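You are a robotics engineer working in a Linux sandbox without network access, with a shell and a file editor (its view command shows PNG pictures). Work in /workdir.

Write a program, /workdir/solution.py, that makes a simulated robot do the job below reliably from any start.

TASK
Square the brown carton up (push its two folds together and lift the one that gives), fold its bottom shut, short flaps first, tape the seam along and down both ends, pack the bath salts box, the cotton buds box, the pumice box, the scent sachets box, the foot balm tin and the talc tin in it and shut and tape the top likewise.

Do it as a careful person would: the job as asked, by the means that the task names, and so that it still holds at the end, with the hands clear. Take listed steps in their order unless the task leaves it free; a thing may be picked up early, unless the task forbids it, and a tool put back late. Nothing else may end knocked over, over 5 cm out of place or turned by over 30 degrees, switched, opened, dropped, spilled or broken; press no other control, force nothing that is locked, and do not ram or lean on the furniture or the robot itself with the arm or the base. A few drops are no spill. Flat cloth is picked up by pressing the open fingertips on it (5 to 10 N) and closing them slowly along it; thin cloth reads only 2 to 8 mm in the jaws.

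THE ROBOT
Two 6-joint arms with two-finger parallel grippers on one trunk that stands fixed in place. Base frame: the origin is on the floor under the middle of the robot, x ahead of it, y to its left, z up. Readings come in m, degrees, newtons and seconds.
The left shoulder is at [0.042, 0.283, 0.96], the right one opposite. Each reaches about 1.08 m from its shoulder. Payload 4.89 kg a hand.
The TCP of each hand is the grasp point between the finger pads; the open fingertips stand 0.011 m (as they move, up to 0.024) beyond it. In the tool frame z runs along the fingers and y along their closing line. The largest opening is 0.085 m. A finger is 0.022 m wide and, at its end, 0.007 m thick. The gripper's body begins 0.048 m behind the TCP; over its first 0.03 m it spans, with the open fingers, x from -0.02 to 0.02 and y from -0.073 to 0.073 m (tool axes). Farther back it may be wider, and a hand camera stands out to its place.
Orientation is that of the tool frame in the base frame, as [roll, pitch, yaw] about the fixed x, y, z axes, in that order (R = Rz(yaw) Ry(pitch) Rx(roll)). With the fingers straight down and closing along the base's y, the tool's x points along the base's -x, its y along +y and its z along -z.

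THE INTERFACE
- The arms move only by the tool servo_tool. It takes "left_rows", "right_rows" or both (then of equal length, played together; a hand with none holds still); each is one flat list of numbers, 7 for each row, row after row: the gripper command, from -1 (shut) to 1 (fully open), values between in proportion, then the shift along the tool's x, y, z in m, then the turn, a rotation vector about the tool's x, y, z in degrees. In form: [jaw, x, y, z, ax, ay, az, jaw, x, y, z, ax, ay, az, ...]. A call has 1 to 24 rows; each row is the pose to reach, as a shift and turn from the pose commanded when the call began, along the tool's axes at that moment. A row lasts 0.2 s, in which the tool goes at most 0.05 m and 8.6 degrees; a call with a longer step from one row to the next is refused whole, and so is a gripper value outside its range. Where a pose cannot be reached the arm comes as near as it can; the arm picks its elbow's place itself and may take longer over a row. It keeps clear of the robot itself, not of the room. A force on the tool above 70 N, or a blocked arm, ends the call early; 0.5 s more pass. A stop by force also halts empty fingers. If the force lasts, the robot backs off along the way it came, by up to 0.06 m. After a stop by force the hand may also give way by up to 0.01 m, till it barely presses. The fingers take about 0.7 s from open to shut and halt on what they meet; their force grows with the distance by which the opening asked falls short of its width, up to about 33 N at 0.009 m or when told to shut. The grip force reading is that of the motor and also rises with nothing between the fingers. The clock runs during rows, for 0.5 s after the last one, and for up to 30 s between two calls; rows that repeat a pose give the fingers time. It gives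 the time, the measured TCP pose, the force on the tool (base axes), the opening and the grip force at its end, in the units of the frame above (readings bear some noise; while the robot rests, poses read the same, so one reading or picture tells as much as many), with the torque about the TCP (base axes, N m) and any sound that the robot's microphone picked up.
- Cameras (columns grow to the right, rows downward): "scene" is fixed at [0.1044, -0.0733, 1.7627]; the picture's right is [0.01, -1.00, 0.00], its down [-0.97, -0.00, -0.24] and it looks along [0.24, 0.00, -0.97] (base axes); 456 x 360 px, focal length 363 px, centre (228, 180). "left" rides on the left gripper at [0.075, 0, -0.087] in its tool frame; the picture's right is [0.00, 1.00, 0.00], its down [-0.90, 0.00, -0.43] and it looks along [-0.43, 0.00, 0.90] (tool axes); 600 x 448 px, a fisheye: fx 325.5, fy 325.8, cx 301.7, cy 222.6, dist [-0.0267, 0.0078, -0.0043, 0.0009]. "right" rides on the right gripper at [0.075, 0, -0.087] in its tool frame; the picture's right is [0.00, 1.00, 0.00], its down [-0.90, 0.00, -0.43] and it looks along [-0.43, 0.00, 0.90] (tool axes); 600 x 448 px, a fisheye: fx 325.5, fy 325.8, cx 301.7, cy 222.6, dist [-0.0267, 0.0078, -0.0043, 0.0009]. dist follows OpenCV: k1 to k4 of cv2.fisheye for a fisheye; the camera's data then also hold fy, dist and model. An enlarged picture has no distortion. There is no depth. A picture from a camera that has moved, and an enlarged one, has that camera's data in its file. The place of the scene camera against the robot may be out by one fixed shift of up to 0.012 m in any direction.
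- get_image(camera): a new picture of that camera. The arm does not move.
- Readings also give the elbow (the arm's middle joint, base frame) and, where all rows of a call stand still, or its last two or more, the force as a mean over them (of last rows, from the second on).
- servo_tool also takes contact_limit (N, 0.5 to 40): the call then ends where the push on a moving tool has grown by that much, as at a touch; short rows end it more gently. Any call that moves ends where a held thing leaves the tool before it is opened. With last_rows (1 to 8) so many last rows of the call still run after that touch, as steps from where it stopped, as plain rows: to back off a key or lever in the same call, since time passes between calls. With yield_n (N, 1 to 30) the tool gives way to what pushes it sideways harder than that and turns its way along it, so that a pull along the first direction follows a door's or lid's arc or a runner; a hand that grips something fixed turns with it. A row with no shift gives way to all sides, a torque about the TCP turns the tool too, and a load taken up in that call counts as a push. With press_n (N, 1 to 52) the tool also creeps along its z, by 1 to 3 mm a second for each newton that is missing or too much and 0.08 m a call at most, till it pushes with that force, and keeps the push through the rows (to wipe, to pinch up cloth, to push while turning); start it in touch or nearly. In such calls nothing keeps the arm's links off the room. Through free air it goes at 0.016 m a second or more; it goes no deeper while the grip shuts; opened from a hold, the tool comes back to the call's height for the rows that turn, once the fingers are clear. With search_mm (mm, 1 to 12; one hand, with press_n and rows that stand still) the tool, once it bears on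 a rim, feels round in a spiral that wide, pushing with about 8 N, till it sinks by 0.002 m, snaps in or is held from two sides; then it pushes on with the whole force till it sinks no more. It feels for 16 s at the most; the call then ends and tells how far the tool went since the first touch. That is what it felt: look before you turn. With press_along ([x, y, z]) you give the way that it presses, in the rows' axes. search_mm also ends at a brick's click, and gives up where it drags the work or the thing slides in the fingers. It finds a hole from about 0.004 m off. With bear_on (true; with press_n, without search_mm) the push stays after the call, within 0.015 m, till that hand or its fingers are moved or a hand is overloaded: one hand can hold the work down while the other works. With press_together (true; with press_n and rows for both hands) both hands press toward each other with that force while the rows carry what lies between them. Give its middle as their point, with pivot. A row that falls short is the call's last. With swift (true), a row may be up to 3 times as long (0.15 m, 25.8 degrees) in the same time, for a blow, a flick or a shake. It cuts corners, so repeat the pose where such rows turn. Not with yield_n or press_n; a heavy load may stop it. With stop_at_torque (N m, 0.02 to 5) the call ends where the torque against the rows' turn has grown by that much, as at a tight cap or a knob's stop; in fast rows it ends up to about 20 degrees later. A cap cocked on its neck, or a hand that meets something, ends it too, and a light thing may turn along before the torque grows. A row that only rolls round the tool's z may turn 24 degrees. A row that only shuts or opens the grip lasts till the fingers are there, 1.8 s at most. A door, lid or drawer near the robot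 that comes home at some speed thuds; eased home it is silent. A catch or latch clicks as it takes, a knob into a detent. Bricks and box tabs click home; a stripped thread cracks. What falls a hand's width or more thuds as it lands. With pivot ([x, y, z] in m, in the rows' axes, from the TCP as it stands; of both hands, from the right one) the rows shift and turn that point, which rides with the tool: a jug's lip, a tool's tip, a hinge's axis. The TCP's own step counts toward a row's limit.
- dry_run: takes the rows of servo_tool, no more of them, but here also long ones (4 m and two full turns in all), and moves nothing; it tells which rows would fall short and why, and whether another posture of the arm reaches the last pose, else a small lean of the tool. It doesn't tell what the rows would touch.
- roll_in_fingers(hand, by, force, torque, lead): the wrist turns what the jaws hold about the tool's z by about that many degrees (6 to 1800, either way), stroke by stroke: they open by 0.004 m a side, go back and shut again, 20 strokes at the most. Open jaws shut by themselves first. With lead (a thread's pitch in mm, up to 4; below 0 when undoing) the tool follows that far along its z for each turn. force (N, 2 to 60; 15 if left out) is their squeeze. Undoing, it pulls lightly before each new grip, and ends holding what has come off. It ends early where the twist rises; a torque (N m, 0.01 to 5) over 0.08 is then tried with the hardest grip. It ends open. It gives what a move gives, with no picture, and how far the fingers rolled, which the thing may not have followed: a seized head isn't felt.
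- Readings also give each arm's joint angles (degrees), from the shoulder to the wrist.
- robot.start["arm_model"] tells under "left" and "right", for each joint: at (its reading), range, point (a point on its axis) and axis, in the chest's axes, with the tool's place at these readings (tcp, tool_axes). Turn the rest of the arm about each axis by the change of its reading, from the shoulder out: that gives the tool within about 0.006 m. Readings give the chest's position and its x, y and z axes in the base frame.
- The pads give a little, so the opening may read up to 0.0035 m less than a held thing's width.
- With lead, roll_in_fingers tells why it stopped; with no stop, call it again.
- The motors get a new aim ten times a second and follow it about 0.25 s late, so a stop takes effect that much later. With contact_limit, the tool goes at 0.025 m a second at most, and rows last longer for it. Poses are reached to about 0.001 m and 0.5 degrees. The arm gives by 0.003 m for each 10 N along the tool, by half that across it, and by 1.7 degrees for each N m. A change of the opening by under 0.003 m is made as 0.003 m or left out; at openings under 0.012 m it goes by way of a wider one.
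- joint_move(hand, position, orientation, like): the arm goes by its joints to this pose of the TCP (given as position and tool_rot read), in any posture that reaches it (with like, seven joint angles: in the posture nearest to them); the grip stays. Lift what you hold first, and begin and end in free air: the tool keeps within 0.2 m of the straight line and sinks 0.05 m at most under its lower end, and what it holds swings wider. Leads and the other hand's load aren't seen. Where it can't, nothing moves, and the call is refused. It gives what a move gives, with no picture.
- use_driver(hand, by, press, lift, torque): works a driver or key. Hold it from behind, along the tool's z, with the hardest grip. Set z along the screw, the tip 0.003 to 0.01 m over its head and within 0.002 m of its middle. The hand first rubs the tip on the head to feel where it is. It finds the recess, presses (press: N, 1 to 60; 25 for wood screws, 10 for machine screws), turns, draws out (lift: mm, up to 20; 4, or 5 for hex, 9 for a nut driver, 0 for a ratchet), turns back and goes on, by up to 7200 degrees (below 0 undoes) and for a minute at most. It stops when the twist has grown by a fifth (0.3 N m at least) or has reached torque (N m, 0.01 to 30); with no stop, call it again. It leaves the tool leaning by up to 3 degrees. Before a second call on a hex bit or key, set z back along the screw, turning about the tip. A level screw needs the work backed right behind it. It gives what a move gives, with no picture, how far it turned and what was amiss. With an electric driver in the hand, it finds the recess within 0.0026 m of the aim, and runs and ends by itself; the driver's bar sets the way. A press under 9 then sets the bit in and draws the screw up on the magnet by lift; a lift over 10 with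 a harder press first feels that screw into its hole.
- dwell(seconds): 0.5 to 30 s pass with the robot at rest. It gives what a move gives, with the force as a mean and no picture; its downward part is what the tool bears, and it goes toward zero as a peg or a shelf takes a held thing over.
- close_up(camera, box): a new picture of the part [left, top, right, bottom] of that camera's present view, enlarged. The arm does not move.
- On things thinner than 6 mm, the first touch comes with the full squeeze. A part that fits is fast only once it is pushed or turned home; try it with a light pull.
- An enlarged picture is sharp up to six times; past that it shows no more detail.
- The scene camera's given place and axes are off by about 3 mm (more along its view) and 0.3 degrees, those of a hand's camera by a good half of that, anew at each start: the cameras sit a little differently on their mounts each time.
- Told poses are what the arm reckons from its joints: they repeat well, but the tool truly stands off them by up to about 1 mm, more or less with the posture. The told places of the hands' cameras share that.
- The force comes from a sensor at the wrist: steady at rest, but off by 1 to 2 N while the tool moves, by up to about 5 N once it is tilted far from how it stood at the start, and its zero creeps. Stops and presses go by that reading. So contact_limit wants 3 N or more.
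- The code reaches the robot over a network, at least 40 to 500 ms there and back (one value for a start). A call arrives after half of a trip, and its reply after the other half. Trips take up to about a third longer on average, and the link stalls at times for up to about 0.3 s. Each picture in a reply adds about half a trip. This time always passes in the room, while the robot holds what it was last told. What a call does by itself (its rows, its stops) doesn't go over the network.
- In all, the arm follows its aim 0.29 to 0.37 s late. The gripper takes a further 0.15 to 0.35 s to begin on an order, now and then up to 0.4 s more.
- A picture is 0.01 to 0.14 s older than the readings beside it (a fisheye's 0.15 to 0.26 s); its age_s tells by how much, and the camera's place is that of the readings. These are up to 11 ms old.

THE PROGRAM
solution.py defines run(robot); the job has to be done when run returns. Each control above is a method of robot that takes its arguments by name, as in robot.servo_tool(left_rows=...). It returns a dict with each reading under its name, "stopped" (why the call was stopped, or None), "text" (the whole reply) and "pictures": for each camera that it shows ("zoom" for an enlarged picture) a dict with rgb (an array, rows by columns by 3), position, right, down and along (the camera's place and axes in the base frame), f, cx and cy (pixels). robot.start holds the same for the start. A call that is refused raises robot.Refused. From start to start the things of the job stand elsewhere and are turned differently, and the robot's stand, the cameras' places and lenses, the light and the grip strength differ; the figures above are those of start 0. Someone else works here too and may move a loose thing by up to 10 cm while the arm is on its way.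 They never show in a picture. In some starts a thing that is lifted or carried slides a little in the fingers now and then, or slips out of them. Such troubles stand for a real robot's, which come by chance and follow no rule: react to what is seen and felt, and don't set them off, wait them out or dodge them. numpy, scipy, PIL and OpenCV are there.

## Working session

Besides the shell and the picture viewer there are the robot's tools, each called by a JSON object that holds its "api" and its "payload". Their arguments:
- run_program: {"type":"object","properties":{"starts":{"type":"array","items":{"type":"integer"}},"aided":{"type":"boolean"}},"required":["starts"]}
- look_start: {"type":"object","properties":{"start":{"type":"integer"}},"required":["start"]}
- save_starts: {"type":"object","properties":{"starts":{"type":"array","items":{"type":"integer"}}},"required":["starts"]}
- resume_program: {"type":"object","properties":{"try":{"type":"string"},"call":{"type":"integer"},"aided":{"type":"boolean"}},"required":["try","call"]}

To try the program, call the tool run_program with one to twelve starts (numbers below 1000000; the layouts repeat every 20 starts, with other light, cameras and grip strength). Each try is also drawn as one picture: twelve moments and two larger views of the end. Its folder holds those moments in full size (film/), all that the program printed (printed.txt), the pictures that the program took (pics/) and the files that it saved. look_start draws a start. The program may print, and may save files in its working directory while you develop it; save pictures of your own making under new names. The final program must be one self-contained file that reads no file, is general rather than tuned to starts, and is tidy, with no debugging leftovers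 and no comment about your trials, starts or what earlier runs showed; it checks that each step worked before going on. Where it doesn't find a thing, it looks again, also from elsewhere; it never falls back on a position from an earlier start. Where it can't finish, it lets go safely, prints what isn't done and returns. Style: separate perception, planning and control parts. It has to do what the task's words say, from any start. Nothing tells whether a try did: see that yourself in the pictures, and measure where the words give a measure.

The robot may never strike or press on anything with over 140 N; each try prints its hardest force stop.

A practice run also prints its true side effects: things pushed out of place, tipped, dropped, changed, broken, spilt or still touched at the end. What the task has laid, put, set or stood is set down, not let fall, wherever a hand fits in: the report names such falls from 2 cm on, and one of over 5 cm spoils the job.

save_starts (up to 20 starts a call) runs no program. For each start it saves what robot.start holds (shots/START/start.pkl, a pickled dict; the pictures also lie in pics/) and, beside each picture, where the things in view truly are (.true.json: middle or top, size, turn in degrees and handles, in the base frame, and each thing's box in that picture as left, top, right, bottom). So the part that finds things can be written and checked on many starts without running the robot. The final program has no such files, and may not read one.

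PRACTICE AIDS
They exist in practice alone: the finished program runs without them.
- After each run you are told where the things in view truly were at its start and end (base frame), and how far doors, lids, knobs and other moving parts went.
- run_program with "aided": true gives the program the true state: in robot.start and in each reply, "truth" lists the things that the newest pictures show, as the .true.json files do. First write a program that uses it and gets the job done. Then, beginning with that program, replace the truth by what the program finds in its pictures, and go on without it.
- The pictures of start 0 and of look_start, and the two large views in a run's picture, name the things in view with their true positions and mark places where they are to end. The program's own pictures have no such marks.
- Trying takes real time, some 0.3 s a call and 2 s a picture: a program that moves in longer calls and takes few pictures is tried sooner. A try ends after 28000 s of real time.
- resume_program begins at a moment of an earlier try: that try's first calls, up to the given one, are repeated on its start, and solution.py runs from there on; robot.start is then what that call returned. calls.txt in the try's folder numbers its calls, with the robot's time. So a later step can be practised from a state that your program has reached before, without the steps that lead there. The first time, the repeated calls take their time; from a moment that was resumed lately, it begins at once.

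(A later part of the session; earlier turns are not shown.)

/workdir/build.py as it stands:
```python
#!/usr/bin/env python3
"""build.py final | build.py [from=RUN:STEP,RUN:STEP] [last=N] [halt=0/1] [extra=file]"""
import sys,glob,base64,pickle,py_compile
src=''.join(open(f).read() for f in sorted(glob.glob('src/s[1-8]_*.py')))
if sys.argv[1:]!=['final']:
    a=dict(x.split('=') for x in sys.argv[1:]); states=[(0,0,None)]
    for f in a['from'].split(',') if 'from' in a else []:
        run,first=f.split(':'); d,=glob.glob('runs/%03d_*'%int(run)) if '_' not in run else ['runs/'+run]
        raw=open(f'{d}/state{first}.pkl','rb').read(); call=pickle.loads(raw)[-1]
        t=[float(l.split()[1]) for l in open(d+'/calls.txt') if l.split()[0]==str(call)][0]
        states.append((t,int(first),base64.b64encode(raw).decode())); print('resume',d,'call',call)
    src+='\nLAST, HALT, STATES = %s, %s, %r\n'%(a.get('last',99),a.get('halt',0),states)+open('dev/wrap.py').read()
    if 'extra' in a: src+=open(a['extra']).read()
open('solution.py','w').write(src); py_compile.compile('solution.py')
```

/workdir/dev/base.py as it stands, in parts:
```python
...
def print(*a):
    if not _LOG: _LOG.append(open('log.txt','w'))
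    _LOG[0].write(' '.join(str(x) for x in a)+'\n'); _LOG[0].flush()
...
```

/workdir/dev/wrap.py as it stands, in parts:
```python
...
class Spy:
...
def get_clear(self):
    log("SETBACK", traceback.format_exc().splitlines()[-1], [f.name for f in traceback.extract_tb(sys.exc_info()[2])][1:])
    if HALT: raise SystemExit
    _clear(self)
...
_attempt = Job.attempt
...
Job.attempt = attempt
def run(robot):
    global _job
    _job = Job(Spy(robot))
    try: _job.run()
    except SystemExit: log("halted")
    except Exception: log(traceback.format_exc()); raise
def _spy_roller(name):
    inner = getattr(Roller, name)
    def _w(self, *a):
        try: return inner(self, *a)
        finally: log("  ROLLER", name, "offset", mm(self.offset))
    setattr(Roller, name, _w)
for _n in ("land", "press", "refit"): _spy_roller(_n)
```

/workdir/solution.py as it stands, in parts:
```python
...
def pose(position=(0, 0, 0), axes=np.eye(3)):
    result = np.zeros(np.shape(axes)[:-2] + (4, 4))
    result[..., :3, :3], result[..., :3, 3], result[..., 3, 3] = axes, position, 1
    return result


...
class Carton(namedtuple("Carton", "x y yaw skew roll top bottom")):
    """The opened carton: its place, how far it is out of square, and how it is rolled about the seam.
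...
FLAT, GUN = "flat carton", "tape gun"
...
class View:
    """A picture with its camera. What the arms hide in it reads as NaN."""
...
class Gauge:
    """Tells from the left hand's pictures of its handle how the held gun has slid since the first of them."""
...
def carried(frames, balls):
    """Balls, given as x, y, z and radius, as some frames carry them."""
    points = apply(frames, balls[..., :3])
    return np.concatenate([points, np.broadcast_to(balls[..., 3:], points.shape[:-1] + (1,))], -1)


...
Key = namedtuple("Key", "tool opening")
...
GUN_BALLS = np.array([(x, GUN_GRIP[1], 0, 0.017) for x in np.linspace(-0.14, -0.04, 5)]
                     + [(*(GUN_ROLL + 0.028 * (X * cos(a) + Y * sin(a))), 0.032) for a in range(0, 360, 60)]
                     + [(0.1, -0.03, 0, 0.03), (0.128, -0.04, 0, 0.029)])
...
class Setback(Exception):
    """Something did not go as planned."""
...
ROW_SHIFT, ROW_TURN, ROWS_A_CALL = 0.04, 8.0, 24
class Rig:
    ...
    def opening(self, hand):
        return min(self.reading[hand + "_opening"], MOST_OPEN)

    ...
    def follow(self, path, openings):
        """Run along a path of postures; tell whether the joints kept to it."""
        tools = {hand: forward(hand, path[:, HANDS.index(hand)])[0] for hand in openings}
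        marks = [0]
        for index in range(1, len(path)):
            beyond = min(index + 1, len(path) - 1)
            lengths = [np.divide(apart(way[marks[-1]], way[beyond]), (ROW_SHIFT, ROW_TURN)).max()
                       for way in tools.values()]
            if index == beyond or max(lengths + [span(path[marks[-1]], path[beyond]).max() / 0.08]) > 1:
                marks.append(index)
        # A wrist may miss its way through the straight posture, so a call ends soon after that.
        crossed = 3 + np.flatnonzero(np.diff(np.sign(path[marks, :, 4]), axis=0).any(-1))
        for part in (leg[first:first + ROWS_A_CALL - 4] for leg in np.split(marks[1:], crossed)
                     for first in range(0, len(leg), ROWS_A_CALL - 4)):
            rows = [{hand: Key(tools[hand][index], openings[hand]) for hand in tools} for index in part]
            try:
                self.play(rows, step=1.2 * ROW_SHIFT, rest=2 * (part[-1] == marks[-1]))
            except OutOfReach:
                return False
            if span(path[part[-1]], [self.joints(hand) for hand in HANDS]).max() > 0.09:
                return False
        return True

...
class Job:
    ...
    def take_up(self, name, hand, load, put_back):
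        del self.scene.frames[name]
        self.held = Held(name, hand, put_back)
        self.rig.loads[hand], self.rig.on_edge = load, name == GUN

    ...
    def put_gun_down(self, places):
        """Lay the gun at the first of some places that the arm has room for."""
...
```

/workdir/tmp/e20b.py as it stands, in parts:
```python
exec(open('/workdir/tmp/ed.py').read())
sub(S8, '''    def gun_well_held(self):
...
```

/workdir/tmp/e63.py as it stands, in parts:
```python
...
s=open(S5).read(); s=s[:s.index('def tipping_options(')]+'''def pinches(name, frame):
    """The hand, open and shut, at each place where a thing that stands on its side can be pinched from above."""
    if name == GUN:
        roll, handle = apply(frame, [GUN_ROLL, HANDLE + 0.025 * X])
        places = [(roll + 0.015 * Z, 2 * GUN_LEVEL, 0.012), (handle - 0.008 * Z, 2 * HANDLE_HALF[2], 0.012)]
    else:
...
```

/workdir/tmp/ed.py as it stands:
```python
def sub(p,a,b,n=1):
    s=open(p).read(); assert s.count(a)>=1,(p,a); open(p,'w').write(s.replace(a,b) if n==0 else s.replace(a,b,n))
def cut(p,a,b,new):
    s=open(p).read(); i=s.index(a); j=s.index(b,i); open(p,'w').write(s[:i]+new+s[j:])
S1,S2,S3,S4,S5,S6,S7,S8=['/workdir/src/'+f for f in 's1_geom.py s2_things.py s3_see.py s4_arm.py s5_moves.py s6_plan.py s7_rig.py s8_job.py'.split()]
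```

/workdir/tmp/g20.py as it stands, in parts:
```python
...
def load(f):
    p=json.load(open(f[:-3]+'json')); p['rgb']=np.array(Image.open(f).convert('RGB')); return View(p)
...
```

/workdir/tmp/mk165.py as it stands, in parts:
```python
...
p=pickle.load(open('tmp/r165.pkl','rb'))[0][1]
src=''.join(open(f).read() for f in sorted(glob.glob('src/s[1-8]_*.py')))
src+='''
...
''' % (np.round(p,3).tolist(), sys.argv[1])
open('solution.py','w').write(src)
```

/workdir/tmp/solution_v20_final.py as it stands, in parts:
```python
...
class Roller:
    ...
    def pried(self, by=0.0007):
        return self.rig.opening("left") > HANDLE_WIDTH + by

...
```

```bash
cd /workdir && python3 - <<'E'
exec(open('tmp/ed.py').read())
sub(S7,'''        for part in (leg[first:first + ROWS_A_CALL - 4] for leg in np.split(marks[1:], crossed)
                     for first in range(0, len(leg), ROWS_A_CALL - 4)):
''','''        with_gun, grip = self.on_edge and "left" in tools, self.opening("left")
        count = 8 if with_gun else ROWS_A_CALL - 4
        for part in (leg[first:first + count] for leg in np.split(marks[1:], crossed)
                     for first in range(0, len(leg), count)):
''')
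sub(S7,'''            except OutOfReach:
                return False
''','''            except OutOfReach:
                return False
            if with_gun and self.opening("left") > grip + 0.001:
                raise Setback("the gun has swung out and pries the fingers open")
''')
E
cat > tmp/mk165b.py <<'E'
import pickle,sys,glob,json,base64,numpy as np
from PIL import Image
src=''.join(open(f).read() for f in sorted(glob.glob('src/s[1-8]_*.py')))
f='runs/089_start165/pics/119_left.png'; p=json.load(open(f[:-3]+'json')); p['rgb']=np.array(Image.open(f).convert('RGB'))
blob=base64.b64encode(pickle.dumps((pickle.load(open('runs/092_start165/state5.pkl','rb')),p))).decode()
src+='\nLAST, HALT, STATES = 99, 0, [(0,0,None)]\n'+open('dev/wrap.py').read()+'''
def run(robot):
    global _job
    j = _job = Job(Spy(robot)); sc = j.scene; rig = j.rig
    (sc.board, sc.frames, c, _, g, j.packed, _), p = pickle.loads(base64.b64decode(%r))
    sc.camera_error, sc.carton, sc.places, j.gun_grip = g[1] * np.ones(3), Carton(*c), g[3], g[0]
    v = View(p)
    ax = Rotation.from_matrix(np.column_stack([(0,1,0),(-0.903,0,-0.43),(-0.43,0,0.903)])).as_matrix()
    j.gauge = Gauge(v, pose(v.origin, v.axes) @ np.linalg.inv(pose(np.array([0.075,0,-0.087]), ax)) @ j.gun_grip)
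    home = j.homes[GUN] = sc.frames[GUN]
    rig.aim["left"] = Key(rig.aim["left"].tool, 0.0)
    j.take_up(GUN, "left", carried(j.gun_grip, GUN_BALLS), lambda: j.put_gun_down([home]))
    j.get_clear()
    print("trouble:", _attempt(j, j.tape))
''' % blob
open('solution.py','w').write(src)
E
python3 tmp/mk165b.py
```

```text
(no output)
```

{"api": "resume_program", "payload": {"try": "089_start165", "call": 99}}

```text
start 165: the program ran to its end; ended at 464 s after 93 calls; force stops 0; side effects: none; picture: runs/096_start165/film.png
truly, at the start (base frame, m): brown carton middle [0.444, 0.254, 0.75], turned -90.0 degrees; bath salts box middle [0.525, -0.189, 0.766], turned -170.0 degrees; brown carton inside top [0.4, 0.255, 0.826], turned -90.0 degrees; cotton buds box middle [0.557, -0.069, 0.764], turned -90.0 degrees; pumice box middle [0.43, -0.219, 0.762], turned 6.0 degrees; scent sachets box middle [0.437, -0.064, 0.763], turned 82.0 degrees; foot balm tin middle [0.399, -0.153, 0.763], turned 80.0 degrees; talc tin middle [0.367, -0.079, 0.767], turned -113.0 degrees; brown carton right top flap middle [0.528, 0.069, 0.752], turned to -0.0 degrees (shut 90.0, open 0.0); carton leaflet middle [0.771, 0.047, 0.873], turned -97.0 degrees; brown carton back top flap middle [0.532, 0.104, 0.759], turned to 0.0 degrees (shut 90.0, open 0.0); brown carton right wall middle [0.443, 0.069, 0.752], turned to 2.0 degrees (shut 90.0, open 0.0); brown carton back wall middle [0.443, 0.105, 0.759], turned to 178.0 degrees (shut 90.0, open 0.0); red tape gun middle [0.458, 0.516, 0.777], turned -2.0 degrees; brown carton right bottom flap middle [0.358, 0.07, 0.752], turned to -0.0 degrees (shut 90.0, open 0.0); brown carton left top flap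 middle [0.53, 0.289, 0.756], turned to 0.0 degrees (shut 90.0, open 0.0)
truly, at the end (base frame, m): brown carton middle [0.415, 0.253, 0.874], turned -110.0 degrees; bath salts box middle [0.525, -0.189, 0.766], turned -170.0 degrees; brown carton inside top [0.487, 0.226, 0.919], turned -110.0 degrees; cotton buds box middle [0.557, -0.069, 0.764], turned -90.0 degrees; pumice box middle [0.431, -0.219, 0.762], turned 6.0 degrees; scent sachets box middle [0.437, -0.063, 0.763], turned 82.0 degrees; foot balm tin middle [0.399, -0.153, 0.763], turned 80.0 degrees; talc tin middle [0.367, -0.079, 0.767], turned -113.0 degrees; brown carton left bottom flap middle [0.51, 0.293, 0.921], turned to 90.0 degrees (shut 90.0, open 0.0); brown carton right bottom flap middle [0.461, 0.153, 0.921], turned to 90.0 degrees (shut 90.0, open 0.0); brown carton left wall middle [0.525, 0.328, 0.874], turned to 87.4 degrees (shut 90.0, open 0.0); brown carton right wall middle [0.446, 0.118, 0.874], turned to 87.4 degrees (shut 90.0, open 0.0); brown carton back bottom flap middle [0.52, 0.206, 0.925], turned to 90.3 degrees (shut 90.0, open 0.0); red tape gun middle [0.469, 0.516, 0.777], turned -2.0 degrees; brown carton front bottom flap middle [0.45, 0.239, 0.925], turned to 90.2 degrees (shut 90.0, open 0.0); brown carton back wall middle [0.556, 0.193, 0.874], turned to 92.6 degrees (shut 90.0, open 0.0)
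truly, parts that move: brown carton right top flap turns from 90 (shut) to 0 (open) degrees: -0 at the start, -0 to -0 on the way, -0 at the end; brown carton back top flap turns from 90 (shut) to 0 (open) degrees: 0 at the start, -0.5 to 1.7 on the way, 1.4 at the end; brown carton right wall turns from 90 (shut) to 0 (open) degrees: 2 at the start, 2 to 87.8 on the way, 87.4 at the end; brown carton back wall turns from 90 (shut) to 0 (open) degrees: 178 at the start, 92.2 to 178 on the way, 92.6 at the end; brown carton right bottom flap turns from 90 (shut) to 0 (open) degrees: -0 at the start, -0 to 90 on the way, 90 at the end; brown carton left top flap turns from 90 (shut) to 0 (open) degrees: 0 at the start, 0 to 0 on the way, 0 at the end; brown carton back bottom flap turns from 90 (shut) to 0 (open) degrees: 49.3 at the start, 49.3 to 90.3 on the way, 90.3 at the end; brown carton front bottom flap turns from 90 (shut) to 0 (open) degrees: 50 at the start, 49.9 to 90.3 on the way, 90.2 at the end
trouble: None
```

```bash
cd /workdir && cut -c1-170 runs/096_start165/log.txt | head -24; head -3 runs/096_start165/calls.txt; grep -c carry runs/096_start165/log.txt
```

```text
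0 0 SETBACK NoneType: None []
1 0 gauge du -0.9 dw 5.1 
4 267   route ok crossing ['left'] [-0.1  0.   0.  -0.2 -0.  -0.3 -0.1  0.1 -0.1  0.1  0.  -0.1]
5 270 empty_hands/put_gun_down l z818 e1.1 F[ 3.7  2.1 -3.8] T[-2.7  6.9 -2.4] o22.1 g34
6 272 empty_hands/put_gun_down l z781 e1.1 F[ 0.2  0.7 -2.8] T[-1.5  1.4  0.6] o22.1 g34
7 274   MSG stopped in row 5 (left hand): the force on the tool changed by as much as was asked; the commanded pose now lies on the row's line, as far along as the tool g
7 274 empty_hands/put_gun_down/put_down l z777 e0.0 F[ 0.2  0.6 -2.7] T[-1.8  1.2  0.2] o22.1 g34
8 276 empty_hands/put_gun_down/put_down/let_go/grip l z777 e0.1 F[0.  0.7 0.4] T[-1.   0.   0.1] o55.6 g0
9 277 empty_hands/put_gun_down/put_down l z846 e0.6 F[-0.1  0.2  0. ] T[-0.2  0.   0.1] o55.6 g0
14 286 near sup 0.91 tape gun [463.4 517. ] -2.7
14 286 search sup 0.93 merit 2.92 up 1.00 tape gun [463.4 517. ] -2.7 (1.7s)
17 295 near sup 0.88 tape gun [460.1 515.5] -2.6
18 297 tape/take_gun l z807 e0.9 F[0.3 0.6 1. ] T[-0.8  0.3  0.1] o55.2 g0
19 299 tape/take_gun l z777 e0.4 F[0.  0.2 0.8] T[-0.5 -0.1  0.1] o55.2 g0
20 301 tape/take_gun/grip l z777 e0.4 F[0.1 0.6 0.7] T[-2.3 -1.3  0.4] o22.1 g34
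21 301 gauge du -0.0 dw -0.0 
22 305 tape/take_gun l z832 e0.4 F[ 6.5  4.6 -2.5] T[-1.9  5.2 -7.5] o22.1 g34
23 306 tape/take_gun l z902 e0.3 F[ 7.3  4.9 -4.3] T[-2.9  6.8 -8.6] o22.1 g34
24 306 gauge du -4.8 dw 2.7 
30 326   route ok crossing ['left'] [-0.2  0.3 -0.   0.5 -0.  -0.3 -0.   0.1  0.2  0.1  0.3 -0.3]
31 326 gauge du -7.2 dw 4.8 
34 326 find_carton sup 0.70 merit 1.38 [482.3 224. ] yaw -110.3 skew 0.0 roll -180 [0 0] [85 48] moved [ 0.8 -1.6] |   (0.1s)
34 326 find_carton sup 0.70 merit 1.34 [482.  223.7] yaw -110.5 skew 0.0 roll -180 [0 0] [85 48] moved [ 0.5 -1.9] |   (0.5s)
35 330 tape/lay_strip/hold_down r z948 e3.9 F[-1.6  0.8  7.2] T[-0.2  0.   2. ] o83.3 g2
1 1.3 s servo_tool
2 6.3 s servo_tool
3 6.3 s get_image
0
```

```bash
cd /workdir && sed -i 's/^    j.get_clear()$/    print("opening", rig.opening("left"))\n    if rig.opening("left") < 0.023: return\n    j.get_clear()/' tmp/mk165b.py && python3 tmp/mk165b.py
```

```text
(no output)
```

{"api": "resume_program", "payload": {"try": "090_start165", "call": 100}}

```text
start 165: the program ran to its end; ended at 259 s after 0 calls; force stops 0; side effects: tape gun is still touched; picture: runs/097_start165/film.png
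truly, at the start (base frame, m): brown carton middle [0.444, 0.254, 0.75], turned -90.0 degrees; bath salts box middle [0.525, -0.189, 0.766], turned -170.0 degrees; brown carton inside top [0.4, 0.255, 0.826], turned -90.0 degrees; cotton buds box middle [0.557, -0.069, 0.764], turned -90.0 degrees; pumice box middle [0.43, -0.219, 0.762], turned 6.0 degrees; scent sachets box middle [0.437, -0.064, 0.763], turned 82.0 degrees; foot balm tin middle [0.399, -0.153, 0.763], turned 80.0 degrees; talc tin middle [0.367, -0.079, 0.767], turned -113.0 degrees; brown carton right top flap middle [0.528, 0.069, 0.752], turned to -0.0 degrees (shut 90.0, open 0.0); carton leaflet middle [0.771, 0.047, 0.873], turned -97.0 degrees; brown carton back top flap middle [0.532, 0.104, 0.759], turned to 0.0 degrees (shut 90.0, open 0.0); brown carton right wall middle [0.443, 0.069, 0.752], turned to 2.0 degrees (shut 90.0, open 0.0); brown carton back wall middle [0.443, 0.105, 0.759], turned to 178.0 degrees (shut 90.0, open 0.0); red tape gun middle [0.458, 0.516, 0.777], turned -2.0 degrees; brown carton right bottom flap middle [0.358, 0.07, 0.752], turned to -0.0 degrees (shut 90.0, open 0.0); brown carton left top flap middle [0.53, 0.289, 0.756], turned to 0.0 degrees (shut 90.0, open 0.0)
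truly, at the end (base frame, m): brown carton middle [0.41, 0.254, 0.874], turned -111.0 degrees; bath salts box middle [0.525, -0.189, 0.766], turned -170.0 degrees; cotton buds box middle [0.557, -0.07, 0.764], turned -90.0 degrees; pumice box middle [0.43, -0.219, 0.762], turned 6.0 degrees; scent sachets box middle [0.437, -0.064, 0.763], turned 82.0 degrees; foot balm tin middle [0.399, -0.153, 0.763], turned 80.0 degrees; talc tin middle [0.367, -0.079, 0.767], turned -113.0 degrees; red tape gun middle [0.514, -0.025, 1.092], turned 6.0 degrees; brown carton right bottom flap middle [0.456, 0.154, 0.922], turned to 88.6 degrees (shut 90.0, open 0.0); brown carton right wall middle [0.441, 0.119, 0.874], turned to 87.8 degrees (shut 90.0, open 0.0); brown carton back bottom flap middle [0.525, 0.204, 0.95], turned to 49.3 degrees (shut 90.0, open 0.0); brown carton front bottom flap middle [0.438, 0.243, 0.95], turned to 50.0 degrees (shut 90.0, open 0.0); brown carton back wall middle [0.552, 0.193, 0.874], turned to 92.2 degrees (shut 90.0, open 0.0); brown carton right top flap middle [0.441, 0.119, 0.79], turned to -0.0 degrees (shut 90.0, open 0.0); brown carton left bottom flap middle [0.506, 0.293, 0.922], turned to 88.6 degrees (shut 90.0, open 0.0); brown carton back top flap middle [0.552, 0.193, 0.786], turned to -0.5 degrees (shut 90.0, open 0.0)
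truly, parts that move: brown carton right top flap turns from 90 (shut) to 0 (open) degrees: -0 at the start, -0 to -0 on the way, -0 at the end; brown carton back top flap turns from 90 (shut) to 0 (open) degrees: 0 at the start, -0.5 to 0 on the way, -0.5 at the end; brown carton right wall turns from 90 (shut) to 0 (open) degrees: 2 at the start, 2 to 87.8 on the way, 87.8 at the end; brown carton back wall turns from 90 (shut) to 0 (open) degrees: 178 at the start, 92.2 to 178 on the way, 92.2 at the end; brown carton right bottom flap turns from 90 (shut) to 0 (open) degrees: -0 at the start, -0 to 88.6 on the way, 88.6 at the end; brown carton left top flap turns from 90 (shut) to 0 (open) degrees: 0 at the start, 0 to 0 on the way, 0 at the end; brown carton back bottom flap turns from 90 (shut) to 0 (open) degrees: 49.3 at the start, 49.3 to 49.3 on the way, 49.3 at the end; brown carton front bottom flap turns from 90 (shut) to 0 (open) degrees: 50 at the start, 50 to 50 on the way, 50 at the end
opening 0.0221
```

```bash
cd /workdir && ./build.py final && awk 'length>120' solution.py | wc -l && cp solution.py tmp/solution_v21_final.py && rm -rf tmp/src_v21 && cp -r src tmp/src_v21 && diff tmp/solution_v20_final.py solution.py
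```

```text
0
1658,1659c1658,1661
<         for part in (leg[first:first + ROWS_A_CALL - 4] for leg in np.split(marks[1:], crossed)
<                      for first in range(0, len(leg), ROWS_A_CALL - 4)):
---
>         with_gun, grip = self.on_edge and "left" in tools, self.opening("left")
>         count = 8 if with_gun else ROWS_A_CALL - 4
>         for part in (leg[first:first + count] for leg in np.split(marks[1:], crossed)
>                      for first in range(0, len(leg), count)):
1664a1667,1668
>             if with_gun and self.opening("left") > grip + 0.001:
>                 raise Setback("the gun has swung out and pries the fingers open")
```

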